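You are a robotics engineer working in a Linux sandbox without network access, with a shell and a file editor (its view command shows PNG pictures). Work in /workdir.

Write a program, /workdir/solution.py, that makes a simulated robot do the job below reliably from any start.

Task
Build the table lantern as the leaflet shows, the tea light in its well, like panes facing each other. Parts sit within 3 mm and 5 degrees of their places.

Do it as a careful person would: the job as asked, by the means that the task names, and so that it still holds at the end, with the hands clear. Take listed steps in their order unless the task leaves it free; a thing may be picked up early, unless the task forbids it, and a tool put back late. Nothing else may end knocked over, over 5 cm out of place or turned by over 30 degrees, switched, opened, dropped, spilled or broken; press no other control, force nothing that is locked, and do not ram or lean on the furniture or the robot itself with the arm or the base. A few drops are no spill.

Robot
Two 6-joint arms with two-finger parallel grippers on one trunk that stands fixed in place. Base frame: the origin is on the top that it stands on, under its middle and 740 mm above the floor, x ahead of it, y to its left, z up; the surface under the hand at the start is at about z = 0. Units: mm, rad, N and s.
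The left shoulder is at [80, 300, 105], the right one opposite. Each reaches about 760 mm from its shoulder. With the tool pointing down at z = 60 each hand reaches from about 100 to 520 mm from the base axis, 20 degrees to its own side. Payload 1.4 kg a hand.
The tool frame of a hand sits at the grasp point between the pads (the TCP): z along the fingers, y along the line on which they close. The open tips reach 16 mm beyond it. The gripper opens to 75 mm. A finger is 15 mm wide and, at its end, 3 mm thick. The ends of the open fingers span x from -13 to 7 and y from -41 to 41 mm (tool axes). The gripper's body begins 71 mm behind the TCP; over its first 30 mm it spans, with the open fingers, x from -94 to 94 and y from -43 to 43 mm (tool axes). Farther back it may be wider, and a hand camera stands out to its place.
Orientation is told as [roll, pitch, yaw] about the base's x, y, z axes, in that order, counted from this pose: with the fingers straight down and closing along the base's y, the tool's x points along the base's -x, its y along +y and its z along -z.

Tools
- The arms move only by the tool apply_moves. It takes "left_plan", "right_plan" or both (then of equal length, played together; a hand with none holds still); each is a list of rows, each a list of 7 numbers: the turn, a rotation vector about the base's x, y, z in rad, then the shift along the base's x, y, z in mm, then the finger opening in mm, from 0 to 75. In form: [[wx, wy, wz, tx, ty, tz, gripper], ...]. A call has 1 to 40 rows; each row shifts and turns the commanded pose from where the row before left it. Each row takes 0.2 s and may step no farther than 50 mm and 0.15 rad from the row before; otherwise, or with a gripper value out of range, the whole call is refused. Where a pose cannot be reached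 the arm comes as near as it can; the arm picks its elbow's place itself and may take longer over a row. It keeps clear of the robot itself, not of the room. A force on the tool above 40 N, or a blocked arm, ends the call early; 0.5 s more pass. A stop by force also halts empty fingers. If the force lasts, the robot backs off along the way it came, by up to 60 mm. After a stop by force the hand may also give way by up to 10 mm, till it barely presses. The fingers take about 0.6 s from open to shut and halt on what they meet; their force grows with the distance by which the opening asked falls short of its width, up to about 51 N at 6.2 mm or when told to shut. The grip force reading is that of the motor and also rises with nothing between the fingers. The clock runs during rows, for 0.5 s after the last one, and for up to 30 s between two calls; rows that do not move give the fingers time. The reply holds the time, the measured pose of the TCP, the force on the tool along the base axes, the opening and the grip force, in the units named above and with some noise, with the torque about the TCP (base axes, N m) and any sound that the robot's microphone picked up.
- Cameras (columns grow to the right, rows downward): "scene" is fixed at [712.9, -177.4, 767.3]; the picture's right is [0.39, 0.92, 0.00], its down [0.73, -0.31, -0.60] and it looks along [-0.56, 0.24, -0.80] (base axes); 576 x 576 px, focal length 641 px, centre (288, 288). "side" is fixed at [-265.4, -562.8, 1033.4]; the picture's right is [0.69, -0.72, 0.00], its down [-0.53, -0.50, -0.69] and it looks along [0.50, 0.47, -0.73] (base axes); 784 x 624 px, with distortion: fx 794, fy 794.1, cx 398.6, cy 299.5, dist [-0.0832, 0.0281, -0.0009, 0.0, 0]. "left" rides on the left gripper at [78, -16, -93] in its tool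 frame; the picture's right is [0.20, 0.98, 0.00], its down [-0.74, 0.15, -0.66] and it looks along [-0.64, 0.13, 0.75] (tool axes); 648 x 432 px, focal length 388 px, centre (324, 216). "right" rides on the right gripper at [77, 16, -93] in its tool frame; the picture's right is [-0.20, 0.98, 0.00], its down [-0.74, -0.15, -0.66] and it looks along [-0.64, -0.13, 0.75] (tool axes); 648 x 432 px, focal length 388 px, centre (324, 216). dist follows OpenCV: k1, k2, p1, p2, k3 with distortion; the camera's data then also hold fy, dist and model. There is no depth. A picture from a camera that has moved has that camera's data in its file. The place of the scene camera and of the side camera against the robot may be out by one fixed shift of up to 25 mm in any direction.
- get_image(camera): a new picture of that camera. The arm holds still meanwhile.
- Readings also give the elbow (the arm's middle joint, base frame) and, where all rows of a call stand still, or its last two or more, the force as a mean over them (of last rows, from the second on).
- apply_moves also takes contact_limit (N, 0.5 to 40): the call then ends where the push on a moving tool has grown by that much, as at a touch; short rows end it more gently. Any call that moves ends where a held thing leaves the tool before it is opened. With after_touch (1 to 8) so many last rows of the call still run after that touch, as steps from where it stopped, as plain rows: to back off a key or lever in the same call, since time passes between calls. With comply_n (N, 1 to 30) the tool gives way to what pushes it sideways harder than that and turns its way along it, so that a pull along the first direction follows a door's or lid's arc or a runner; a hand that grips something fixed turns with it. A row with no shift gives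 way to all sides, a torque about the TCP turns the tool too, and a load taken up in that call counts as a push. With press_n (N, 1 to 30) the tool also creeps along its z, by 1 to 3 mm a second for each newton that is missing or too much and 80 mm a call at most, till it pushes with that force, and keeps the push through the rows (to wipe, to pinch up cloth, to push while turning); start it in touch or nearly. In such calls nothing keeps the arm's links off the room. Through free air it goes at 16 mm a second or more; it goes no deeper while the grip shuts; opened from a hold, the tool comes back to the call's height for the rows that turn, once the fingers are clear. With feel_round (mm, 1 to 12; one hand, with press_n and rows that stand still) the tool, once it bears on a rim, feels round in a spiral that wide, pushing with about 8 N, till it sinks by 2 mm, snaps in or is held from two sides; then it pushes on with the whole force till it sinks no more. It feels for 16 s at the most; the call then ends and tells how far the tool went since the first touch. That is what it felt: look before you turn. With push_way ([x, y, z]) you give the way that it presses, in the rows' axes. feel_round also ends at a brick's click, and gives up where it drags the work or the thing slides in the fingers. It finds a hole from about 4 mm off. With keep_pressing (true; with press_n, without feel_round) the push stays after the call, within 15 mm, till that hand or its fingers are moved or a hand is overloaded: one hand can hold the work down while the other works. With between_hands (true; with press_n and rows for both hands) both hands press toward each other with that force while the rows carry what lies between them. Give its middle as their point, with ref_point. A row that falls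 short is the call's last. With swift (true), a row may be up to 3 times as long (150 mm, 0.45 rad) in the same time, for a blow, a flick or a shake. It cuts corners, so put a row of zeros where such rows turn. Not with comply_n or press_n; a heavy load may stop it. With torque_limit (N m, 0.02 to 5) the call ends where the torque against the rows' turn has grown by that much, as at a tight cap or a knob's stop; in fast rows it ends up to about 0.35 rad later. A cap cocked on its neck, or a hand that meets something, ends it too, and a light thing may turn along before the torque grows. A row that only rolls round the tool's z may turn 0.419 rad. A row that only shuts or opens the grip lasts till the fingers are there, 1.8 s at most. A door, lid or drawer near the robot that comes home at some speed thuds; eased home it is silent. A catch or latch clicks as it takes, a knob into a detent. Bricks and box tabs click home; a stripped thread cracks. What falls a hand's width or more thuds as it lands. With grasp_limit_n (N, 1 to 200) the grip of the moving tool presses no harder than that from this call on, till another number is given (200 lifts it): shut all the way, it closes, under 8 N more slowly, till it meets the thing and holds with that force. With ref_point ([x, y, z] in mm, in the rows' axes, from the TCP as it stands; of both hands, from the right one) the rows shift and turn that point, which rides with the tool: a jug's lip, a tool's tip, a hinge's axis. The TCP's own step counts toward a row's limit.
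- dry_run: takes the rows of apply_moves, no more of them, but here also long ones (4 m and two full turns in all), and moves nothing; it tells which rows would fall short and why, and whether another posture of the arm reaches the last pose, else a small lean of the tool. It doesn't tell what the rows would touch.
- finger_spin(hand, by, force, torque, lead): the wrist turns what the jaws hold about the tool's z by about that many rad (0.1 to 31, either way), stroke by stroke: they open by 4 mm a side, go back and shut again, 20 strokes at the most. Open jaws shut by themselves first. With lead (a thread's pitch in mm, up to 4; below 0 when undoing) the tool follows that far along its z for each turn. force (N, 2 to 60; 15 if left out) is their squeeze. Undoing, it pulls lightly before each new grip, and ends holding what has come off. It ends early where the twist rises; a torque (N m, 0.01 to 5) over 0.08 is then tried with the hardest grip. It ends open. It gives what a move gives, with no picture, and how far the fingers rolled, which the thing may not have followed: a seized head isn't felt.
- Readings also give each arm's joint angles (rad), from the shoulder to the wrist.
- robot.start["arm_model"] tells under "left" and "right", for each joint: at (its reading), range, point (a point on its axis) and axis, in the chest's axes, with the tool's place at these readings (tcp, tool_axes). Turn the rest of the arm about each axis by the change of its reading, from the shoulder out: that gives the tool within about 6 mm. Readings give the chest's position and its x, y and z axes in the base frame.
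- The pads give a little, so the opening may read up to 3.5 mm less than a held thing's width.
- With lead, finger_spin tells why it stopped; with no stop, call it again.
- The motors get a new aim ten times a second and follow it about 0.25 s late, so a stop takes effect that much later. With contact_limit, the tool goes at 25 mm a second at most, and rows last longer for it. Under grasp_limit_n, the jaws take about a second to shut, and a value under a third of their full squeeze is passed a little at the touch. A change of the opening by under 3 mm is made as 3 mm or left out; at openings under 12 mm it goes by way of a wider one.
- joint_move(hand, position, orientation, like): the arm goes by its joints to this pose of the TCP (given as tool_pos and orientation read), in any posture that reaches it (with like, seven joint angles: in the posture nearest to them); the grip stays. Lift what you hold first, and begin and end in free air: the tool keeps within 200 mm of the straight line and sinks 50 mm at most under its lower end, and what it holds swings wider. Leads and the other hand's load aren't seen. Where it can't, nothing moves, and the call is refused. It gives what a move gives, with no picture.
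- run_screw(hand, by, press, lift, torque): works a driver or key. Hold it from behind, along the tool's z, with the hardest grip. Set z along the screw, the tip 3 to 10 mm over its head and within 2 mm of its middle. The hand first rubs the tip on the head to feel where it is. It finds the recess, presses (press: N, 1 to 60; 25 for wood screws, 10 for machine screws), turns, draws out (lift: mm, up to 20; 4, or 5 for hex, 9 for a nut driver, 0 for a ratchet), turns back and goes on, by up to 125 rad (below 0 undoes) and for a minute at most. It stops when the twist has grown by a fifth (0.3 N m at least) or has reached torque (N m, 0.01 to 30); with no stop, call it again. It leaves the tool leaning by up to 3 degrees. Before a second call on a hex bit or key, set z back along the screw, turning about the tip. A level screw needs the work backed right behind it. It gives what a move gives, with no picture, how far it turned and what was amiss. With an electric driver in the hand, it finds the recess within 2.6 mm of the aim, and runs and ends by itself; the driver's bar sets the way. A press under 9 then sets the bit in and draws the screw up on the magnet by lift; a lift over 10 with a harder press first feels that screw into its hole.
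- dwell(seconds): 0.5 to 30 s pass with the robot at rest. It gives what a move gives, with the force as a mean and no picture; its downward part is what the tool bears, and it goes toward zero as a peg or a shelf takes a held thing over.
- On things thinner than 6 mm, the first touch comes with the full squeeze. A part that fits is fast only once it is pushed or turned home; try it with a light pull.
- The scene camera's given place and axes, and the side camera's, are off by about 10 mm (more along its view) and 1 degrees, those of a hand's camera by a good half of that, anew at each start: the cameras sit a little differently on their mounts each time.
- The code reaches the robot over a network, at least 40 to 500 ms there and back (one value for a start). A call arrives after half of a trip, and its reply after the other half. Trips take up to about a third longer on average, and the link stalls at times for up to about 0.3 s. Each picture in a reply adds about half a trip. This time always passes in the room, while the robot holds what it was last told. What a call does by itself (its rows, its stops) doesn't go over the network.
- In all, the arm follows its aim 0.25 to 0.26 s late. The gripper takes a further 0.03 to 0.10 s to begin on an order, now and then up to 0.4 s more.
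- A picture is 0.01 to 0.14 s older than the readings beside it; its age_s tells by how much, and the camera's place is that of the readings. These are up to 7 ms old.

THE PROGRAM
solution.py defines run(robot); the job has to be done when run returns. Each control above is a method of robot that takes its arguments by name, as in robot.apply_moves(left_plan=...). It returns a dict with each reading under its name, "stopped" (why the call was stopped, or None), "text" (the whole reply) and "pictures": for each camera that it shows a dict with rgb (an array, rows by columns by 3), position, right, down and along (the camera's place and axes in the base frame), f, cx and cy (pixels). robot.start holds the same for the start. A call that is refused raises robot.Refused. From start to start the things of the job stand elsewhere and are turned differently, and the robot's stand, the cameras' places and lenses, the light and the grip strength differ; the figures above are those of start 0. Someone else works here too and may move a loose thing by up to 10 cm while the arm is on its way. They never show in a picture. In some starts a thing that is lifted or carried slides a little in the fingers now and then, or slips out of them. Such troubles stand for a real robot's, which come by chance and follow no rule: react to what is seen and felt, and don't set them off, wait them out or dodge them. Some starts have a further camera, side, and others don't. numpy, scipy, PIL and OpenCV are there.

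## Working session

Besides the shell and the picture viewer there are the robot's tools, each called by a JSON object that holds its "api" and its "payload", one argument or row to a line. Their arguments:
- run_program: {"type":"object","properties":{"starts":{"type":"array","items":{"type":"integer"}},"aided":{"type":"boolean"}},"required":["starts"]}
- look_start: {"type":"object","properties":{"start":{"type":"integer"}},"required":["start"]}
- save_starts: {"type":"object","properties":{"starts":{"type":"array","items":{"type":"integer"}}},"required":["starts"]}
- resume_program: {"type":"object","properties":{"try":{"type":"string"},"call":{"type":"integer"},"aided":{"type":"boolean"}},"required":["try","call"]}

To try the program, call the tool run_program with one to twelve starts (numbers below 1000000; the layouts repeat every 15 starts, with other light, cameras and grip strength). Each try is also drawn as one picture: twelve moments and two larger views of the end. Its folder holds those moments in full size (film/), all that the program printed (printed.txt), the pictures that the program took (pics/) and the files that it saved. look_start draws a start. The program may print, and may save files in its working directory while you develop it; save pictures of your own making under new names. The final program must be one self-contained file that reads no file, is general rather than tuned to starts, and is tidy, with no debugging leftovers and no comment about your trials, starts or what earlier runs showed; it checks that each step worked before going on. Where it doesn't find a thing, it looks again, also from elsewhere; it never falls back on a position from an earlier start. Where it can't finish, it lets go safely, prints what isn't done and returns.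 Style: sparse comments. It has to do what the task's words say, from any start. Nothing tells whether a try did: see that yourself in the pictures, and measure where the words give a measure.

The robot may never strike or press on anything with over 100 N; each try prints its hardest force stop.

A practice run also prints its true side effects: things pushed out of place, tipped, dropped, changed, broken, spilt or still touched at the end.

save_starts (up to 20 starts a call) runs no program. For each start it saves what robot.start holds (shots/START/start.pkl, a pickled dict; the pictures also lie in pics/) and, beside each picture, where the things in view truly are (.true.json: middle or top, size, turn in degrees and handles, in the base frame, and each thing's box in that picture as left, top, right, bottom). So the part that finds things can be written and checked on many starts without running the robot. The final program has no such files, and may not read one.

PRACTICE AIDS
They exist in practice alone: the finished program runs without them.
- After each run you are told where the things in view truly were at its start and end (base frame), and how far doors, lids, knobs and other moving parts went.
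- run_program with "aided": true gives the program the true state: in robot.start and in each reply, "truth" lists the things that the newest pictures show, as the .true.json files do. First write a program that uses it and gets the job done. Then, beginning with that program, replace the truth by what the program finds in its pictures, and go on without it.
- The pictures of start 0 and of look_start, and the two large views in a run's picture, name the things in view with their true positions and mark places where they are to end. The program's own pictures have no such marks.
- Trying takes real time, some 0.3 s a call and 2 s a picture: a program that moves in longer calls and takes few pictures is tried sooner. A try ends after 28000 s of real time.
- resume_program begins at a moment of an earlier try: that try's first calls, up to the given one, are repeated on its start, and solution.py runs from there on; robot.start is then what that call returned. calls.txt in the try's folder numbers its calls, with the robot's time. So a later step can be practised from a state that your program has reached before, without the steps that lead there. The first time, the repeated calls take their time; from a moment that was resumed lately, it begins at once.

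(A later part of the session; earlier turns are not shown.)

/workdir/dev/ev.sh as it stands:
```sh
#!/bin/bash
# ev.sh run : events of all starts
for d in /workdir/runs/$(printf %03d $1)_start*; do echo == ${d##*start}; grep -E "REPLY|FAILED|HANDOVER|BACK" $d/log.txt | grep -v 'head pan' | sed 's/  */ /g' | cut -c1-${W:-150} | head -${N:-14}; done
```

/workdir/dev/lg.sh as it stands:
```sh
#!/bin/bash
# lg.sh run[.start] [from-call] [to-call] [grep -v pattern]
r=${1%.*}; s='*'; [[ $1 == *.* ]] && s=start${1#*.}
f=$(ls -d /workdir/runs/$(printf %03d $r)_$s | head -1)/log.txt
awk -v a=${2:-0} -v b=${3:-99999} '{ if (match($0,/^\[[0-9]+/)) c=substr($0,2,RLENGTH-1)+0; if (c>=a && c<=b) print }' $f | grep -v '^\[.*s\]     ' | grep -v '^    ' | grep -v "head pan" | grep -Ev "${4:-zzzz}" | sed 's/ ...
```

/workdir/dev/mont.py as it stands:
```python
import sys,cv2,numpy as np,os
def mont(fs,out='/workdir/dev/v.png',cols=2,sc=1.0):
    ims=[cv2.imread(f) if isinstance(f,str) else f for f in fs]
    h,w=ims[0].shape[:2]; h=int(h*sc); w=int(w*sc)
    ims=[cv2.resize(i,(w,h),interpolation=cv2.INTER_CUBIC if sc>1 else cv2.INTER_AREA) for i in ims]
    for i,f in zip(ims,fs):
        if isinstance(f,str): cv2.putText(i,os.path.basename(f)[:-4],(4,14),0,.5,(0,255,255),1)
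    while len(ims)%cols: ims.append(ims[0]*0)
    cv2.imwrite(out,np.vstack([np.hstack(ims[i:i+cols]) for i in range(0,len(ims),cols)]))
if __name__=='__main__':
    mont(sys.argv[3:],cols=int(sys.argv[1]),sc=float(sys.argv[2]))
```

{"api": "run_program", "payload": {
  "starts": [31,35,32,33,34,36,37,38,39,40,41,42]
}}

```text
start 31: the program ran to its end; ended at 787 s after 599 calls; force stops 0; side effects: none; picture: runs/033_start31/film.png
truly, at the start (base frame, mm): lantern base middle [319.0, 12.0, 10.0], turned -120.0 degrees; grooved post middle [368.0, 243.0, 77.0], turned -96.0 degrees; grooved post middle [362.0, 180.0, 77.0], turned -96.0 degrees; grooved post middle [425.0, 173.0, 77.0], turned -96.0 degrees; grooved post middle [432.0, 237.0, 77.0], turned -96.0 degrees; star pane middle [407.0, -182.0, 64.0], turned 0.0 degrees; heart pane middle [408.0, -227.0, 64.0], turned 0.0 degrees; star pane middle [407.0, -272.0, 64.0], turned 0.0 degrees; heart pane middle [408.0, -318.0, 64.0], turned 0.0 degrees; battery tea light middle [177.0, -3.0, 19.0], turned -111.0 degrees; top frame middle [105.0, 122.0, 8.0], turned -95.0 degrees; lantern roof middle [128.0, -120.0, 28.0], turned -83.0 degrees; pane holder middle [407.0, -250.0, 12.0], turned -90.0 degrees; post holder middle [397.0, 208.0, 11.0], turned -96.0 degrees; leaflet middle [605.0, 2.0, 133.0], turned -92.0 degrees
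truly, at the end (base frame, mm): lantern base middle [319.0, 12.0, 10.0], turned -120.0 degrees; grooved post middle [337.0, -60.0, 75.0], turned -120.0 degrees; grooved post middle [390.0, 30.0, 75.0], turned -120.0 degrees; grooved post middle [299.0, 83.0, 75.0], turned -120.0 degrees; grooved post middle [247.0, -7.0, 75.0], turned -120.0 degrees; star pane middle [293.0, -34.0, 74.0], turned 150.0 degrees; heart pane middle [273.0, 38.0, 74.0], turned 60.0 degrees; star pane middle [345.0, 56.0, 74.0], turned 150.0 degrees; heart pane middle [364.0, -15.0, 74.0], turned 60.0 degrees; battery tea light middle [319.0, 11.0, 34.0], turned -138.0 degrees; top frame middle [318.0, 11.0, 138.0], turned -120.0 degrees; lantern roof middle [317.0, 11.0, 166.0], turned -30.0 degrees; pane holder middle [407.0, -250.0, 12.0], turned -90.0 degrees; post holder middle [396.0, 208.0, 11.0], turned -96.0 degrees
The lantern is built.
rt 1164

start 35: the program ran to its end; ended at 719 s after 522 calls; force stops 0; side effects: none; picture: runs/033_start35/film.png
truly, at the start (base frame, mm): lantern base middle [306.0, -4.0, 10.0], turned -73.0 degrees; grooved post middle [334.0, 226.0, 77.0], turned -84.0 degrees; grooved post middle [341.0, 162.0, 77.0], turned -84.0 degrees; grooved post middle [405.0, 169.0, 77.0], turned -84.0 degrees; grooved post middle [398.0, 233.0, 77.0], turned -84.0 degrees; star pane middle [385.0, -159.0, 64.0], turned -1.0 degrees; heart pane middle [385.0, -204.0, 64.0], turned -1.0 degrees; star pane middle [384.0, -245.0, 64.0], turned 0.0 degrees; heart pane middle [384.0, -294.0, 64.0], turned 0.0 degrees; battery tea light middle [241.0, -133.0, 19.0], turned -125.0 degrees; top frame middle [187.0, 173.0, 8.0],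 turned -91.0 degrees; lantern roof middle [125.0, -138.0, 28.0], turned -97.0 degrees; pane holder middle [384.0, -226.0, 12.0], turned -90.0 degrees; post holder middle [370.0, 197.0, 11.0], turned -84.0 degrees; leaflet middle [582.0, -13.0, 133.0], turned -87.0 degrees
truly, at the end (base frame, mm): lantern base middle [306.0, -4.0, 10.0], turned -73.0 degrees; grooved post middle [371.0, -39.0, 75.0], turned -163.0 degrees; grooved post middle [272.0, -69.0, 75.0], turned -163.0 degrees; grooved post middle [241.0, 30.0, 75.0], turned -163.0 degrees; grooved post middle [341.0, 61.0, 75.0], turned -165.0 degrees; star pane middle [321.0, -54.0, 74.0], turned 17.0 degrees; heart pane middle [257.0, -19.0, 74.0], turned 107.0 degrees; star pane middle [290.0, 46.0, 74.0], turned 17.0 degrees; heart pane middle [356.0, 11.0, 74.0], turned 107.0 degrees; battery tea light middle [307.0, -4.0, 34.0], turned 7.0 degrees; top frame middle [306.0, -4.0, 138.0], turned -163.0 degrees; lantern roof middle [306.0, -4.0, 166.0], turned -73.0 degrees; pane holder middle [384.0, -226.0, 12.0], turned -90.0 degrees; post holder middle [369.0, 197.0, 11.0], turned -84.0 degrees
The lantern is built.
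rt 1093

start 32: the program ran to its end; ended at 859 s after 606 calls; force stops 0; side effects: none; picture: runs/033_start32/film.png
truly, at the start (base frame, mm): lantern base middle [332.0, 10.0, 10.0], turned -68.0 degrees; grooved post middle [364.0, 260.0, 77.0], turned -88.0 degrees; grooved post middle [366.0, 196.0, 77.0], turned -88.0 degrees; grooved post middle [430.0, 198.0, 77.0], turned -88.0 degrees; grooved post middle [428.0, 262.0, 77.0], turned -88.0 degrees; star pane middle [413.0, -167.0, 64.0], turned -9.0 degrees; heart pane middle [406.0, -211.0, 64.0], turned -9.0 degrees; star pane middle [398.0, -256.0, 64.0], turned -9.0 degrees; heart pane middle [391.0, -300.0, 64.0], turned -9.0 degrees; battery tea light middle [199.0, -18.0, 19.0], turned -90.0 degrees; top frame middle [106.0, 122.0, 8.0], turned -96.0 degrees; lantern roof middle [188.0, -180.0, 28.0], turned -60.0 degrees; post holder middle [397.0, 229.0, 11.0], turned -88.0 degrees; pane holder middle [402.0, -234.0, 12.0], turned -99.0 degrees; leaflet middle [607.0, -17.0, 133.0], turned -93.0 degrees
truly, at the end (base frame, mm): lantern base middle [330.0, 3.0, 10.0], turned -63.0 degrees; grooved post middle [400.0, -20.0, 75.0], turned -154.0 degrees; grooved post middle [307.0, -67.0, 75.0], turned -153.0 degrees; grooved post middle [260.0, 26.0, 75.0], turned -154.0 degrees; grooved post middle [353.0, 73.0, 75.0], turned -153.0 degrees; star pane middle [354.0, -43.0, 74.0], turned 27.0 degrees; heart pane middle [283.0, -20.0, 74.0], turned 117.0 degrees; star pane middle [307.0, 50.0, 74.0], turned 26.0 degrees; heart pane middle [377.0, 27.0, 74.0], turned 117.0 degrees; battery tea light middle [330.0, 3.0, 34.0], turned 178.0 degrees; top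 frame middle [330.0, 3.0, 138.0], turned -153.0 degrees; lantern roof middle [329.0, 3.0, 166.0], turned -63.0 degrees; pane holder middle [402.0, -234.0, 12.0], turned -99.0 degrees; post holder middle [397.0, 229.0, 11.0], turned -88.0 degrees
The lantern is built.
rt 1306

start 33: the program ran to its end; ended at 1470 s after 1094 calls; force stops 0; side effects: none; picture: runs/033_start33/film.png
truly, at the start (base frame, mm): lantern base middle [329.0, 26.0, 10.0], turned -87.0 degrees; grooved post middle [356.0, 239.0, 77.0], turned -82.0 degrees; grooved post middle [365.0, 175.0, 77.0], turned -82.0 degrees; grooved post middle [428.0, 184.0, 77.0], turned -82.0 degrees; grooved post middle [419.0, 248.0, 77.0], turned -82.0 degrees; star pane middle [391.0, -113.0, 64.0], turned -1.0 degrees; heart pane middle [390.0, -158.0, 64.0], turned -1.0 degrees; star pane middle [389.0, -203.0, 64.0], turned -1.0 degrees; heart pane middle [388.0, -248.0, 64.0], turned -1.0 degrees; battery tea light middle [161.0, 7.0, 19.0], turned -81.0 degrees; top frame middle [158.0, 144.0, 8.0], turned -99.0 degrees; lantern roof middle [103.0, -115.0, 28.0], turned -98.0 degrees; pane holder middle [390.0, -180.0, 12.0], turned -91.0 degrees; post holder middle [392.0, 212.0, 11.0], turned -82.0 degrees; leaflet middle [610.0, 102.0, 133.0], turned -92.0 degrees
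truly, at the end (base frame, mm): lantern base middle [329.0, 25.0, 10.0], turned -87.0 degrees; grooved post middle [383.0, -24.0, 75.0], turned -178.0 degrees; grooved post middle [279.0, -30.0, 75.0], turned -177.0 degrees; grooved post middle [274.0, 75.0, 75.0], turned -87.0 degrees; grooved post middle [378.0, 80.0, 75.0], turned 93.0 degrees; star pane middle [331.0, -27.0, 74.0], turned 3.0 degrees; heart pane middle [277.0, 24.0, 74.0], turned 93.0 degrees; star pane middle [325.0, 77.0, 74.0], turned 3.0 degrees; heart pane middle [381.0, 29.0, 74.0], turned 93.0 degrees; battery tea light middle [329.0, 26.0, 34.0], turned -97.0 degrees; top frame middle [329.0, 25.0, 138.0], turned -177.0 degrees; lantern roof middle [329.0, 25.0, 166.0], turned 3.0 degrees; post holder middle [392.0, 212.0, 11.0], turned -82.0 degrees; pane holder middle [389.0, -180.0, 12.0], turned -91.0 degrees; leaflet middle [610.0, 102.0, 133.0], turned -92.0 degrees
The lantern is built.
rt 2623

start 34: the program ran to its end; ended at 753 s after 526 calls; force stops 0; side effects: none; picture: runs/033_start34/film.png
truly, at the start (base frame, mm): lantern base middle [380.0, -17.0, 10.0], turned -88.0 degrees; grooved post middle [415.0, 210.0, 77.0], turned -84.0 degrees; grooved post middle [421.0, 146.0, 77.0], turned -84.0 degrees; grooved post middle [485.0, 152.0, 77.0], turned -84.0 degrees; grooved post middle [478.0, 216.0, 77.0], turned -84.0 degrees; star pane middle [456.0, -130.0, 64.0], turned -2.0 degrees; heart pane middle [455.0, -175.0, 64.0], turned -2.0 degrees; star pane middle [453.0, -220.0, 64.0], turned -2.0 degrees; heart pane middle [452.0, -265.0, 64.0], turned -2.0 degrees; battery tea light middle [267.0, -127.0, 19.0], turned -99.0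 degrees; top frame middle [273.0, 209.0, 8.0], turned -91.0 degrees; lantern roof middle [145.0, -134.0, 28.0], turned -125.0 degrees; pane holder middle [454.0, -198.0, 12.0], turned -92.0 degrees; post holder middle [450.0, 181.0, 11.0], turned -84.0 degrees; leaflet middle [640.0, 115.0, 133.0], turned -91.0 degrees
truly, at the end (base frame, mm): lantern base middle [380.0, -17.0, 10.0], turned -88.0 degrees; grooved post middle [434.0, -67.0, 75.0], turned -178.0 degrees; grooved post middle [330.0, -71.0, 75.0], turned -178.0 degrees; grooved post middle [327.0, 33.0, 75.0], turned -178.0 degrees; grooved post middle [431.0, 36.0, 75.0], turned -89.0 degrees; star pane middle [381.0, -69.0, 74.0], turned 2.0 degrees; heart pane middle [329.0, -18.0, 74.0], turned 91.0 degrees; star pane middle [378.0, 36.0, 74.0], turned 2.0 degrees; heart pane middle [433.0, -15.0, 74.0], turned 92.0 degrees; top frame middle [380.0, -17.0, 138.0], turned -88.0 degrees; lantern roof middle [380.0, -17.0, 166.0], turned -88.0 degrees; pane holder middle [454.0, -198.0, 12.0], turned -92.0 degrees; post holder middle [449.0, 181.0, 11.0], turned -84.0 degrees; leaflet middle [640.0, 115.0, 133.0], turned -91.0 degrees
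The lantern is built.
rt 1123

start 36: the program ran to its end; ended at 710 s after 505 calls; force stops 0; side effects: none; picture: runs/033_start36/film.png
truly, at the start (base frame, mm): lantern base middle [314.0, -5.0, 10.0], turned -99.0 degrees; grooved post middle [384.0, 247.0, 77.0], turned -80.0 degrees; grooved post middle [395.0, 184.0, 77.0], turned -80.0 degrees; grooved post middle [458.0, 196.0, 77.0], turned -80.0 degrees; grooved post middle [447.0, 259.0, 77.0], turned -80.0 degrees; star pane middle [407.0, -147.0, 64.0], turned 1.0 degrees; heart pane middle [407.0, -193.0, 64.0], turned 1.0 degrees; star pane middle [408.0, -238.0, 64.0], turned 1.0 degrees; heart pane middle [409.0, -282.0, 64.0], turned 0.0 degrees; battery tea light middle [157.0, 48.0, 19.0], turned -89.0 degrees; top frame middle [244.0, 182.0, 8.0], turned -110.0 degrees; lantern roof middle [198.0, -206.0, 28.0], turned -70.0 degrees; pane holder middle [408.0, -212.0, 12.0], turned -89.0 degrees; post holder middle [421.0, 221.0, 11.0], turned -80.0 degrees; leaflet middle [590.0, -95.0, 133.0], turned -92.0 degrees
truly, at the end (base frame, mm): lantern base middle [314.0, -5.0, 10.0], turned -99.0 degrees; grooved post middle [358.0, -64.0, 75.0], turned -99.0 degrees; grooved post middle [374.0, 38.0, 75.0], turned -99.0 degrees; grooved post middle [271.0, 55.0, 75.0], turned 171.0 degrees; grooved post middle [255.0, -47.0, 75.0], turned 171.0 degrees; star pane middle [263.0, 5.0, 74.0], turned 80.0 degrees; heart pane middle [307.0, -56.0, 74.0], turned -9.0 degrees; star pane middle [365.0, -13.0, 74.0], turned 81.0 degrees; heart pane middle [322.0, 46.0, 74.0], turned -10.0 degrees; battery tea light middle [315.0, -5.0, 34.0], turned -105.0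 degrees; top frame middle [315.0, -5.0, 138.0], turned -9.0 degrees; lantern roof middle [314.0, -5.0, 166.0], turned -9.0 degrees; post holder middle [421.0, 222.0, 11.0], turned -80.0 degrees; pane holder middle [408.0, -212.0, 12.0], turned -89.0 degrees; leaflet middle [590.0, -95.0, 133.0], turned -92.0 degrees
The lantern is built.
rt 1099

start 37: the program ran to its end; ended at 813 s after 565 calls; force stops 0; side effects: none; picture: runs/033_start37/film.png
truly, at the start (base frame, mm): lantern base middle [351.0, 23.0, 10.0], turned -70.0 degrees; grooved post middle [349.0, 261.0, 77.0], turned -86.0 degrees; grooved post middle [353.0, 197.0, 77.0], turned -86.0 degrees; grooved post middle [417.0, 202.0, 77.0], turned -86.0 degrees; grooved post middle [412.0, 266.0, 77.0], turned -86.0 degrees; star pane middle [385.0, -143.0, 64.0], turned 5.0 degrees; heart pane middle [389.0, -187.0, 64.0], turned 5.0 degrees; star pane middle [392.0, -232.0, 64.0], turned 5.0 degrees; heart pane middle [396.0, -281.0, 64.0], turned 4.0 degrees; battery tea light middle [210.0, -96.0, 19.0], turned -86.0 degrees; top frame middle [212.0, 224.0, 8.0], turned -103.0 degrees; lantern roof middle [210.0, -202.0, 28.0], turned -83.0 degrees; pane holder middle [391.0, -210.0, 12.0], turned -86.0 degrees; post holder middle [383.0, 231.0, 11.0], turned -86.0 degrees; leaflet middle [600.0, 74.0, 133.0], turned -93.0 degrees
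truly, at the end (base frame, mm): lantern base middle [351.0, 23.0, 10.0], turned -70.0 degrees; grooved post middle [418.0, -9.0, 75.0], turned -160.0 degrees; grooved post middle [319.0, -44.0, 75.0], turned -160.0 degrees; grooved post middle [284.0, 55.0, 75.0], turned -161.0 degrees; grooved post middle [383.0, 89.0, 75.0], turned -162.0 degrees; star pane middle [302.0, 6.0, 74.0], turned 109.0 degrees; heart pane middle [368.0, -26.0, 74.0], turned 20.0 degrees; star pane middle [400.0, 40.0, 74.0], turned 110.0 degrees; heart pane middle [334.0, 72.0, 74.0], turned 20.0 degrees; battery tea light middle [351.0, 23.0, 34.0], turned -100.0 degrees; top frame middle [351.0, 22.0, 138.0], turned -71.0 degrees; lantern roof middle [351.0, 22.0, 166.0], turned 20.0 degrees; post holder middle [382.0, 231.0, 11.0], turned -86.0 degrees; pane holder middle [390.0, -210.0, 12.0], turned -86.0 degrees
The lantern is built.
rt 1199

start 38: the program ran to its end; ended at 712 s after 522 calls; force stops 0; side effects: none; picture: runs/033_start38/film.png
truly, at the start (base frame, mm): lantern base middle [356.0, -6.0, 10.0], turned -102.0 degrees; grooved post middle [350.0, 223.0, 77.0], turned -98.0 degrees; grooved post middle [341.0, 159.0, 77.0], turned -98.0 degrees; grooved post middle [404.0, 150.0, 77.0], turned -98.0 degrees; grooved post middle [413.0, 214.0, 77.0], turned -98.0 degrees; star pane middle [369.0, -149.0, 64.0], turned -2.0 degrees; heart pane middle [367.0, -194.0, 64.0], turned -2.0 degrees; star pane middle [365.0, -239.0, 64.0], turned -2.0 degrees; heart pane middle [363.0, -283.0, 64.0], turned -2.0 degrees; battery tea light middle [176.0, -10.0, 19.0], turned -68.0 degrees; top frame middle [141.0, 132.0, 8.0], turned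 -113.0 degrees; lantern roof middle [157.0, -147.0, 28.0], turned -92.0 degrees; pane holder middle [366.0, -216.0, 12.0], turned -92.0 degrees; post holder middle [377.0, 186.0, 11.0], turned -98.0 degrees; leaflet middle [582.0, 29.0, 133.0], turned -83.0 degrees
truly, at the end (base frame, mm): lantern base middle [356.0, -6.0, 10.0], turned -102.0 degrees; grooved post middle [396.0, -67.0, 75.0], turned -103.0 degrees; grooved post middle [418.0, 34.0, 75.0], turned -102.0 degrees; grooved post middle [316.0, 56.0, 75.0], turned -102.0 degrees; grooved post middle [294.0, -46.0, 75.0], turned 168.0 degrees; star pane middle [305.0, 5.0, 74.0], turned 78.0 degrees; heart pane middle [346.0, -57.0, 74.0], turned -11.0 degrees; star pane middle [407.0, -17.0, 74.0], turned 78.0 degrees; heart pane middle [366.0, 45.0, 74.0], turned -12.0 degrees; battery tea light middle [356.0, -6.0, 34.0], turned -92.0 degrees; top frame middle [356.0, -6.0, 138.0], turned 168.0 degrees; lantern roof middle [355.0, -7.0, 166.0], turned 168.0 degrees; pane holder middle [366.0, -216.0, 12.0], turned -92.0 degrees; post holder middle [377.0, 186.0, 11.0], turned -98.0 degrees
The lantern is built.
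rt 1094

start 39: the program ran to its end; ended at 837 s after 563 calls; force stops 0; side effects: none; picture: runs/033_start39/film.png
truly, at the start (base frame, mm): lantern base middle [345.0, 1.0, 10.0], turned -84.0 degrees; grooved post middle [413.0, 200.0, 77.0], turned -59.0 degrees; grooved post middle [446.0, 145.0, 77.0], turned -59.0 degrees; grooved post middle [501.0, 178.0, 77.0], turned -59.0 degrees; grooved post middle [468.0, 233.0, 77.0], turned -59.0 degrees; star pane middle [445.0, -142.0, 64.0], turned 7.0 degrees; heart pane middle [450.0, -187.0, 64.0], turned 7.0 degrees; star pane middle [456.0, -232.0, 64.0], turned 7.0 degrees; heart pane middle [462.0, -280.0, 64.0], turned 7.0 degrees; battery tea light middle [296.0, -112.0, 19.0], turned -75.0 degrees; top frame middle [287.0, 163.0, 8.0], turned -90.0 degrees; lantern roof middle [148.0, -137.0, 28.0], turned -124.0 degrees; pane holder middle [453.0, -209.0, 12.0], turned -83.0 degrees; post holder middle [457.0, 189.0, 11.0], turned -59.0 degrees; leaflet middle [660.0, -17.0, 133.0], turned -91.0 degrees
truly, at the end (base frame, mm): lantern base middle [345.0, 1.0, 10.0], turned -84.0 degrees; grooved post middle [402.0, -46.0, 75.0], turned -175.0 degrees; grooved post middle [392.0, 58.0, 75.0], turned -176.0 degrees; grooved post middle [288.0, 47.0, 75.0], turned 6.0 degrees; grooved post middle [298.0, -56.0, 75.0], turned -84.0 degrees; star pane middle [294.0, -4.0, 74.0], turned 96.0 degrees; heart pane middle [350.0, -51.0, 74.0], turned 6.0 degrees; star pane middle [396.0, 5.0, 74.0], turned 96.0 degrees; heart pane middle [340.0, 53.0, 74.0], turned 6.0 degrees; battery tea light middle [344.0, 1.0, 34.0], turned -32.0 degrees; top frame middle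 [345.0, 1.0, 138.0], turned -84.0 degrees; lantern roof middle [345.0, 0.0, 166.0], turned -84.0 degrees; post holder middle [457.0, 189.0, 11.0], turned -59.0 degrees; pane holder middle [453.0, -209.0, 12.0], turned -83.0 degrees
The lantern is built.
rt 1272

start 40: the program ran to its end; ended at 738 s after 521 calls; force stops 0; side effects: none; picture: runs/033_start40/film.png
truly, at the start (base frame, mm): lantern base middle [338.0, 5.0, 10.0], turned -93.0 degrees; grooved post middle [339.0, 240.0, 77.0], turned -79.0 degrees; grooved post middle [350.0, 177.0, 77.0], turned -79.0 degrees; grooved post middle [413.0, 189.0, 77.0], turned -79.0 degrees; grooved post middle [402.0, 252.0, 77.0], turned -79.0 degrees; star pane middle [394.0, -117.0, 64.0], turned 7.0 degrees; heart pane middle [399.0, -161.0, 64.0], turned 7.0 degrees; star pane middle [404.0, -206.0, 64.0], turned 7.0 degrees; heart pane middle [410.0, -251.0, 64.0], turned 7.0 degrees; battery tea light middle [170.0, -52.0, 19.0], turned -99.0 degrees; top frame middle [149.0, 126.0, 8.0], turned -70.0 degrees; lantern roof middle [226.0, -232.0, 28.0], turned -128.0 degrees; post holder middle [376.0, 215.0, 11.0], turned -79.0 degrees; pane holder middle [402.0, -184.0, 12.0], turned -83.0 degrees; leaflet middle [607.0, -16.0, 133.0], turned -90.0 degrees
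truly, at the end (base frame, mm): lantern base middle [338.0, 4.0, 10.0], turned -93.0 degrees; grooved post middle [387.0, -51.0, 75.0], turned -93.0 degrees; grooved post middle [283.0, -45.0, 75.0], turned -92.0 degrees; grooved post middle [289.0, 60.0, 75.0], turned -93.0 degrees; grooved post middle [393.0, 53.0, 75.0], turned -94.0 degrees; star pane middle [335.0, -48.0, 74.0], turned -3.0 degrees; heart pane middle [287.0, 8.0, 74.0], turned 87.0 degrees; star pane middle [341.0, 56.0, 74.0], turned -3.0 degrees; heart pane middle [390.0, 1.0, 74.0], turned 87.0 degrees; battery tea light middle [339.0, 4.0, 34.0], turned -124.0 degrees; top frame middle [338.0, 5.0, 138.0], turned 87.0 degrees; lantern roof middle [338.0, 5.0, 166.0], turned 177.0 degrees; post holder middle [376.0, 215.0, 11.0], turned -80.0 degrees; pane holder middle [402.0, -184.0, 12.0], turned -83.0 degrees
The lantern is built.
rt 1103

start 41: the program ran to its end; ended at 1014 s after 585 calls; force stops 0; side effects: none; picture: runs/033_start41/film.png
truly, at the start (base frame, mm): lantern base middle [366.0, 49.0, 10.0], turned -89.0 degrees; grooved post middle [415.0, 234.0, 77.0], turned -78.0 degrees; grooved post middle [428.0, 172.0, 77.0], turned -78.0 degrees; grooved post middle [490.0, 185.0, 77.0], turned -78.0 degrees; grooved post middle [477.0, 247.0, 77.0], turned -78.0 degrees; star pane middle [456.0, -101.0, 64.0], turned -13.0 degrees; heart pane middle [446.0, -145.0, 64.0], turned -13.0 degrees; star pane middle [437.0, -188.0, 64.0], turned -13.0 degrees; heart pane middle [427.0, -232.0, 64.0], turned -13.0 degrees; battery tea light middle [195.0, -4.0, 19.0], turned -83.0 degrees; top frame middle [188.0, 162.0, 8.0], turned -81.0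 degrees; lantern roof middle [176.0, -106.0, 28.0], turned -89.0 degrees; post holder middle [452.0, 209.0, 11.0], turned -78.0 degrees; pane holder middle [441.0, -166.0, 12.0], turned -103.0 degrees; leaflet middle [661.0, 75.0, 133.0], turned -88.0 degrees
truly, at the end (base frame, mm): lantern base middle [365.0, 49.0, 10.0], turned -89.0 degrees; grooved post middle [418.0, -3.0, 75.0], turned -89.0 degrees; grooved post middle [417.0, 102.0, 75.0], turned -89.0 degrees; grooved post middle [313.0, 100.0, 75.0], turned -179.0 degrees; grooved post middle [314.0, -4.0, 75.0], turned -179.0 degrees; star pane middle [313.0, 48.0, 74.0], turned 91.0 degrees; heart pane middle [367.0, -4.0, 74.0], turned 1.0 degrees; star pane middle [418.0, 49.0, 74.0], turned -89.0 degrees; heart pane middle [365.0, 101.0, 74.0], turned 1.0 degrees; battery tea light middle [366.0, 48.0, 34.0], turned -89.0 degrees; top frame middle [366.0, 48.0, 138.0], turned -179.0 degrees; lantern roof middle [365.0, 49.0, 166.0], turned 1.0 degrees; post holder middle [452.0, 209.0, 11.0], turned -78.0 degrees; pane holder middle [441.0, -166.0, 12.0], turned -103.0 degrees
The lantern is built.
rt 1456

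start 42: the program ran to its end; ended at 3821 s after 1687 calls; force stops 0; side effects: none; picture: runs/033_start42/film.png
truly, at the start (base frame, mm): lantern base middle [338.0, 6.0, 10.0], turned -94.0 degrees; grooved post middle [341.0, 211.0, 77.0], turned -54.0 degrees; grooved post middle [378.0, 159.0, 77.0], turned -54.0 degrees; grooved post middle [430.0, 196.0, 77.0], turned -54.0 degrees; grooved post middle [392.0, 248.0, 77.0], turned -54.0 degrees; star pane middle [376.0, -114.0, 64.0], turned 4.0 degrees; heart pane middle [379.0, -159.0, 64.0], turned 4.0 degrees; star pane middle [382.0, -204.0, 64.0], turned 4.0 degrees; heart pane middle [385.0, -249.0, 64.0], turned 4.0 degrees; battery tea light middle [163.0, 11.0, 19.0], turned -89.0 degrees; top frame middle [198.0, 220.0, 8.0], turned -100.0 degrees; lantern roof middle [202.0, -155.0, 28.0], turned -107.0 degrees; pane holder middle [381.0, -182.0, 12.0], turned -86.0 degrees; post holder middle [385.0, 204.0, 11.0], turned -54.0 degrees; leaflet middle [594.0, 48.0, 133.0], turned -92.0 degrees
truly, at the end (base frame, mm): lantern base middle [339.0, 6.0, 10.0], turned -94.0 degrees; grooved post middle [388.0, -50.0, 75.0], turned -94.0 degrees; grooved post middle [284.0, -43.0, 75.0], turned 176.0 degrees; grooved post middle [291.0, 61.0, 75.0], turned 176.0 degrees; grooved post middle [399.0, 54.0, 76.0], turned -4.0 degrees; star pane middle [376.0, -118.0, 64.0], turned 4.0 degrees; heart pane middle [408.0, 4.0, 74.0], turned 102.0 degrees; star pane middle [382.0, -204.0, 64.0], turned 4.0 degrees; heart pane middle [385.0, -249.0, 64.0], turned 4.0 degrees; battery tea light middle [339.0, 5.0, 34.0], turned -144.0 degrees; top frame middle [198.0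, 220.0, 8.0], turned -100.0 degrees; lantern roof middle [202.0, -155.0, 28.0], turned -107.0 degrees; pane holder middle [381.0, -182.0, 12.0], turned -86.0 degrees; post holder middle [385.0, 203.0, 11.0], turned -54.0 degrees
<run_path>.Failed: no hold takes the star pane to its seat
Not in place: top frame, roof, heart pane, heart pane, star pane, star pane
rt 4341
```

```bash
cd /workdir/dev && N=30 W=130 ./ev.sh 33 | head -110
```

```text
== 31
[231 300s] HANDOVER [ 0.84 -0.47 1.98 0.54 -0.12 -1.18] [-5. 0. 95.]
[306 399s] HANDOVER [ 0.82 -0.26 2.08 -0.06 -0.29 -1.23] [-5. 0. 89.]
[480 633s] FAILED in deliver something isn't where it was
[483 640s] FAILED in deliver the top frame can't be seated as it is held
[508 671s] DELIVERED top frame [ 0.3 0.2 0. -0.9 -0.3 -0.6] BACK
== 32
[96 152s] FAILED in deliver something isn't where it was
[104 167s] FAILED in deliver something isn't where it was
[403 564s] HANDOVER [ 0.91 -0.3 2.1 0.02 -0.19 -1.27] [-5. 0. 89.]
== 33
[307 496s] HANDOVER [-0.55 -0.43 1.85 0.35 -0.08 -1.47] [ 0. 0. 104.]
[458 672s] FAILED in insert the post doesn't go in
[503 724s] FAILED in insert the post isn't over its seat
[624 852s] FAILED in insert the post doesn't go in
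[761 1002s] FAILED in insert the post doesn't go in
== 34
== 35
== 36
== 37
[255 396s] HANDOVER [ 0.85 -0.53 1.96 0.73 -0.04 -1.06] [-5. 0. 95.]
== 38
[427 588s] FAILED in fill the heart pane isn't seated
== 39
== 40
== 41
[292 509s] FAILED in fill the star pane isn't seated
== 42
[754 1633s] FAILED in check_hold the star pane has shifted in the fingers
[799 1750s] FAILED in fill can't find the star pane
[1049 2354s] HANDOVER [-0.97 -0.65 2.06 0.24 -0.34 -1.47] [ 0. 0. 104.]
[1200 2496s] FAILED in insert the post doesn't go in
[1380 2958s] FAILED in fill can't find the star pane
[1461 3195s] FAILED in choose no hold takes the star pane to its seat
[1536 3392s] FAILED in choose no hold takes the star pane to its seat
[1612 3605s] FAILED in choose no hold takes the star pane to its seat
[1685 3810s] FAILED in choose no hold takes the star pane to its seat
```

View /workdir/runs/033_start42/film.png

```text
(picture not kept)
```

```bash
cd /workdir/dev && W=260 N=40 ./lg.sh 33.42 0 140 'glide|travel|fingers'
```

```text
[10 18s] look left top fr 0.96/49; roof 0.79/13; post h 0.93/28; !base 0.07/37; !pane h 0.26/23; !tea li 0.19/7 LOST: base pane holder tea light
[12 25s] look left top fr 0.97/39; post h 0.91/18; post 0.81/43; post 0.70/16; base 0.96/80 LOST: pane holder tea light
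[14 30s] look left top fr 0.95/44; roof 0.82/42; base 0.92/60 chi27 [-0.2 0.3 -0.1 -1.4 -0 2 ]; post 0.94/9; tea li 0.96/19; !star p 0.05/15 LOST: pane holder
[16 39s] look left roof 0.73/56; tea li 0.83/21; !pane h 0.00/21 LOST: pane holder
[22 55s] look right roof 0.88/37; !pane h 0.01/6; !star p 0.00/27; !star p 0.46/43 LOST: pane holder
[24 61s] look right top fr 0.95/17; roof 0.91/43; base 0.91/65; post h 0.88/18; post 0.75/9; post 0.76/23; post 0.92/12; pane h 0.94/29; !heart 0.05/19 
[26 64s] look right top fr 0.95/63; roof 0.80/52; base 0.94/62; post h 0.95/8; pane h 0.96/12; tea li 0.90/19 
[28 66s] look right top fr 0.92/66; roof 0.89/11; base 0.90/6; post h 0.92/22; tea li 0.89/19; post 0.85/23; post 0.88/16 
[28 66s] CHOOSE tea light right pad [0 0 13] lean 10 seat [0 0 16] rt 0.4
[31 69s] look right top fr 0.91/60; roof 0.94/13; base 0.94/19; post h 0.91/24; pane h 0.95/7; tea li 0.88/21; post 0.89/22; post 0.85/14 
[33 71s] look right top fr 0.91/38; roof 0.95/10; base 0.94/34; post h 0.92/14; pane h 0.94/18; tea li 0.87/26; star p 0.71/10 
[35 74s] look right top fr 0.93/20; roof 0.92/8; base 0.95/31; post h 0.96/8; pane h 0.84/15; tea li 0.85/28 
[40 81s] look right top fr 0.89/49; roof 0.91/10; base 0.95/39; post h 0.90/6; pane h 0.87/16; tea li 0.80/19; star p 0.68/6 
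[40 81s] hold: pad [-0 -0.2 11.8] up in tool [-10.4 0.1]
[42 84s] look right top fr 0.94/21; roof 0.93/9; post h 0.90/20; pane h 0.95/16; base 0.95/57; tea li 0.70/19; post 0.76/11; star p 0.72/23 
[44 86s] look right post h 0.91/6; pane h 0.94/22; base 0.95/77; tea li 0.74/19; star p 0.74/9; star p 0.61/21 
[46 94s] look left top fr 0.99/11; roof 0.89/12; pane h 0.86/8; base 0.91/71; tea li 0.60/8; post 0.89/21; post 0.83/75; star p 0.87/6 
[47 94s] look right post h 0.91/6; pane h 0.94/22; base 0.95/77; tea li 0.71/19; star p 0.74/9; star p 0.63/21 
[49 96s] look left top fr 0.99/11; roof 0.89/12; pane h 0.87/6; base 0.95/63; tea li 0.87/8; post 0.89/21; post 0.83/75 
[50 96s] look right base 0.96/82; pane h 0.92/20; tea li 0.75/19; star p 0.86/7; star p 0.64/20 
[50 96s] hold: pad [0 -0 12.1] up in tool [-9.5 -0.1]
[53 98s] look left top fr 0.99/11; roof 0.90/12; base 0.95/63; tea li 0.93/8; post 0.89/21; post 0.83/75 
[54 98s] look right base 0.96/82; pane h 0.92/20; tea li 0.76/19; star p 0.89/8; star p 0.58/18 
[54 98s] hold: pad [0 -0.1 12.1] up in tool [-9.5 -0.1]
[61 105s] look left top fr 0.99/11; roof 0.90/12; base 0.95/54; post 0.90/21; post 0.83/75 
[62 105s] look right base 0.96/72; pane h 0.90/18; tea li 0.59/11; star p 0.88/7; star p 0.58/15 
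[62 105s] hold: pad [0 -0.1 12 ] up in tool [-8.8 -0.1]
[62 105s] INSERTED [0.4 -0 ] low 0
[66 110s] look right roof 0.96/9; base 0.90/77; post h 0.92/6; pane h 0.93/30; star p 0.81/10; star p 0.72/14; tea li 0.87/16 
[67 110s] look left top fr 0.99/11; roof 0.90/12; base 0.91/67; pane h 0.88/9; post 0.90/21; post 0.84/75; star p 0.79/10; tea li 0.76/7 
[67 110s] DELIVERED tea light [-0.3 -0.2 0.2 -0.3 0.2 0.2] 
[67 110s] CHOOSE post left pad [0 0 88] lean 25 seat [-52 -52 9] rt 0.1
[70 115s] look left roof 0.91/21; base 0.84/54; post h 0.95/8; pane h 0.90/9; tea li 0.91/9; post 0.79/47; post 0.78/26; post 0.85/82; post 0.72/34 
[72 117s] look left base 0.92/51; post h 0.97/18; pane h 0.88/8; tea li 0.87/9; post 0.89/95; post 0.72/16; post 0.85/34; post 0.84/50 
[74 120s] look left base 0.89/52; post h 0.96/21; tea li 0.86/9; post 0.88/109; post 0.69/12; post 0.85/42; post 0.76/65 
[81 128s] look left base 0.92/61; post h 0.98/16; pane h 0.95/8; post 0.74/69; tea li 0.88/9; post 0.86/104; post 0.89/81 
[81 128s] hold: pad [0 0.5 88.6] up in tool [-24.9 0.3]
[84 139s] look left pane h 0.95/10; base 0.98/12; post 0.75/69; star p 0.90/32 
[86 141s] look left pane h 0.97/8; base 0.99/21; post 0.81/69; star p 0.66/14; star p 0.87/46 
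[89 148s] look right roof 0.87/39; post h 0.91/7; pane h 0.89/17; base 0.94/42; post 0.90/47; tea li 0.93/9; post 0.71/20; star p 0.78/30; star p 0.79/49; !heart 0.07/18 LOST: heart pane
```

```bash
cd /workdir/dev && W=230 N=40 ./lg.sh 33.33 180 345 'glide|travel|fingers'
```

```text
[184 297s] look right top fr 0.84/18; post h 0.93/22; base 0.90/42; post 0.86/41; tea li 0.85/10; post 0.86/92; post 0.76/43 
[185 297s] look left base 0.93/18; post h 0.94/32; post 0.84/64; post 0.86/59; post 0.84/98 
[185 297s] hold: pad [-0.5 0.1 87.1] up in tool [-25.4 0.3]
[185 297s] INSERTED [0.5 -0.3] low 0
[189 303s] look left base 0.91/13; post h 0.93/28; post 0.84/69; post 0.84/80; post 0.84/57 
[190 303s] look right top fr 0.84/18; base 0.90/42; post h 0.93/22; tea li 0.86/10; post 0.86/92; post 0.74/50; post 0.85/56 
[190 303s] DELIVERED post [-0 -0 -0.2 0 -0.6 0.3] 
[190 303s] CHOOSE post left pad [0 0 88] lean 25 seat [-52 52 9] rt 0.2
[192 307s] look left post h 0.93/19; post 0.70/25; post 0.87/7; post 0.76/62 
[194 309s] look left post h 0.97/20; post 0.71/48 
[196 312s] look left post h 0.97/28; post 0.74/67 
[205 324s] look left post h 0.97/22; post 0.75/65 
[205 324s] hold: pad [-1.4 -0 87.7] up in tool [-24.9 0.2]
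[208 334s] look left post h 0.94/33; base 0.93/6; post 0.78/67; post 0.80/52 
[210 337s] look left post h 0.92/46; pane h 0.88/6; base 0.75/26; post 0.81/68; tea li 0.85/13; post 0.80/61; post 0.84/46 
[212 346s] look right top fr 0.91/67; roof 0.85/10; post h 0.89/9; base 0.85/32; post 0.73/36; tea li 0.91/6; post 0.83/69; post 0.77/74 
[213 346s] look left post h 0.93/46; pane h 0.87/6; base 0.74/25; post 0.79/69; tea li 0.85/13; post 0.80/61; post 0.83/46 
[215 349s] look right top fr 0.91/67; roof 0.85/10; post h 0.86/10; base 0.85/29; post 0.73/38; tea li 0.91/6; post 0.83/69; post 0.78/74 
[216 349s] look left base 0.77/26; post h 0.93/43; pane h 0.87/6; post 0.80/69; tea li 0.83/13; post 0.84/85; post 0.84/52 
[216 349s] hold: pad [-1 0 87.6] up in tool [-24.9 0.2]
[219 352s] look right top fr 0.91/67; roof 0.84/10; post h 0.90/9; base 0.85/28; post 0.74/38; tea li 0.89/6; post 0.83/69; post 0.78/74 
[220 352s] look left base 0.78/24; post h 0.94/43; pane h 0.87/6; post 0.79/69; tea li 0.84/13; post 0.83/73; post 0.82/53 
[220 352s] hold: pad [-1.1 0 87.6] up in tool [-24.9 0.2]
[226 359s] look right top fr 0.92/67; roof 0.86/10; post h 0.75/9; base 0.66/26; post 0.72/31; post 0.79/74; !post 0.06/69 
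[227 359s] look left base 0.76/28; post h 0.93/41; pane h 0.88/6; post 0.78/66; tea li 0.81/13 chi28 [-0 -0.1 -0 -0.1 1.1 -0.1]; post 0.88/90; post 0.82/54 
[227 359s] hold: pad [-1 0.1 87.5] up in tool [-24.9 0.2]
[227 359s] INSERTED [0.4 -0.2] low 0
[231 365s] look left base 0.77/22; post h 0.91/38; tea li 0.84/13; post 0.80/56; post 0.83/68; post 0.81/56; !post 0.10/21 
[232 365s] look right top fr 0.92/67; roof 0.84/10; base 0.69/24; post h 0.75/11; post 0.78/74; post 0.76/42; !post 0.06/69 
[232 365s] DELIVERED post [-0 -0 -0.1 -0.2 -0.5 0.1] 
[232 365s] CHOOSE star pane right pad [27 0 95] lean 54 seat [0 52 20] rt 3.0
[235 375s] look right post 0.86/88; heart 0.84/12; heart 0.79/28; star p 0.76/49; star p 0.64/13 
[237 378s] look right heart 0.78/37; heart 0.80/12; star p 0.68/17; star p 0.83/16 
[239 380s] look right heart 0.67/69; heart 0.80/32; star p 0.94/13; star p 0.79/19 
[247 392s] look right star p 0.89/20; heart 0.73/40; heart 0.65/15 
[247 392s] hold: pad [26.8 -0.1 96.9] up in tool [-54.3 -0.1]
[250 404s] look right star p 0.83/20 
[252 406s] look right star p 0.89/20 
[255 416s] look left roof 0.76/25; pane h 0.83/6; base 0.82/6; star p 0.88/56; tea li 0.73/7; post 0.71/43; post 0.76/34; star p 0.77/15; !post 0.02/36 
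[256 416s] look right star p 0.88/20 
```

```bash
cd /workdir/dev && W=200 N=20 ./lg.sh 33.33 220 232 'look|travel' ; python3 mont.py 2 0.6 ../runs/033_start33/ov/{219,226,231,255}.jpg
```

```text
[220 352s] hold: pad [-1.1 0 87.6] up in tool [-24.9 0.2]
[221 355s] glide left z 113.7 err [0.2 -0.3 1.2] [0 -0 -0.1] lead [4 3 8 -7 -1 -6] F [-0.4, -0.9, 0.5] gap 17.4
[222 356s] glide left z 108.1 err [-0.1 0.1 -0.6] [-0.1 -0 -0.1] lead [3 4 4 -2 -1 -7] F [1.2, -2.6, 1.5] gap 17.4
[223 357s] glide left z 103.6 err [-0.1 0.2 0.5] [-0.1 -0.1 0 ] lead [3 9 3 -3 -1 -7] F [0.3, -0.9, 1.2] gap 17.4
[224 358s] glide left z 103.1 err [0.1 -0.2 1.7] [-0.2 -0 0 ] lead [1 10 8 -7 -2 -2] F [-1.1, 2.3, 1.9] gap 17.4
[225 359s] glide left z 102.9 err [0.1 -0.3 1.6] [-0.2 -0.1 0 ] lead [2 12 12 -11 -4 4] F [-1.4, 2.5, 1.5] gap 17.4
[227 359s] hold: pad [-1 0.1 87.5] up in tool [-24.9 0.2]
[227 359s] INSERTED [0.4 -0.2] low 0
[229 363s] fingers left 42 -> 42.5 0.1 moved [0 -0.2 0 ]
[230 365s] glide left z 144.9 err [-1.3 0.1 -2.1] [0.3 0.3 -0.3] lead [1 -9 -7 2 -5 -6] F [1.8, -0.8, -1.8] gap 42.5
[232 365s] DELIVERED post [-0 -0 -0.1 -0.2 -0.5 0.1] 
[232 365s] CHOOSE star pane right pad [27 0 95] lean 54 seat [0 52 20] rt 3.0
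```

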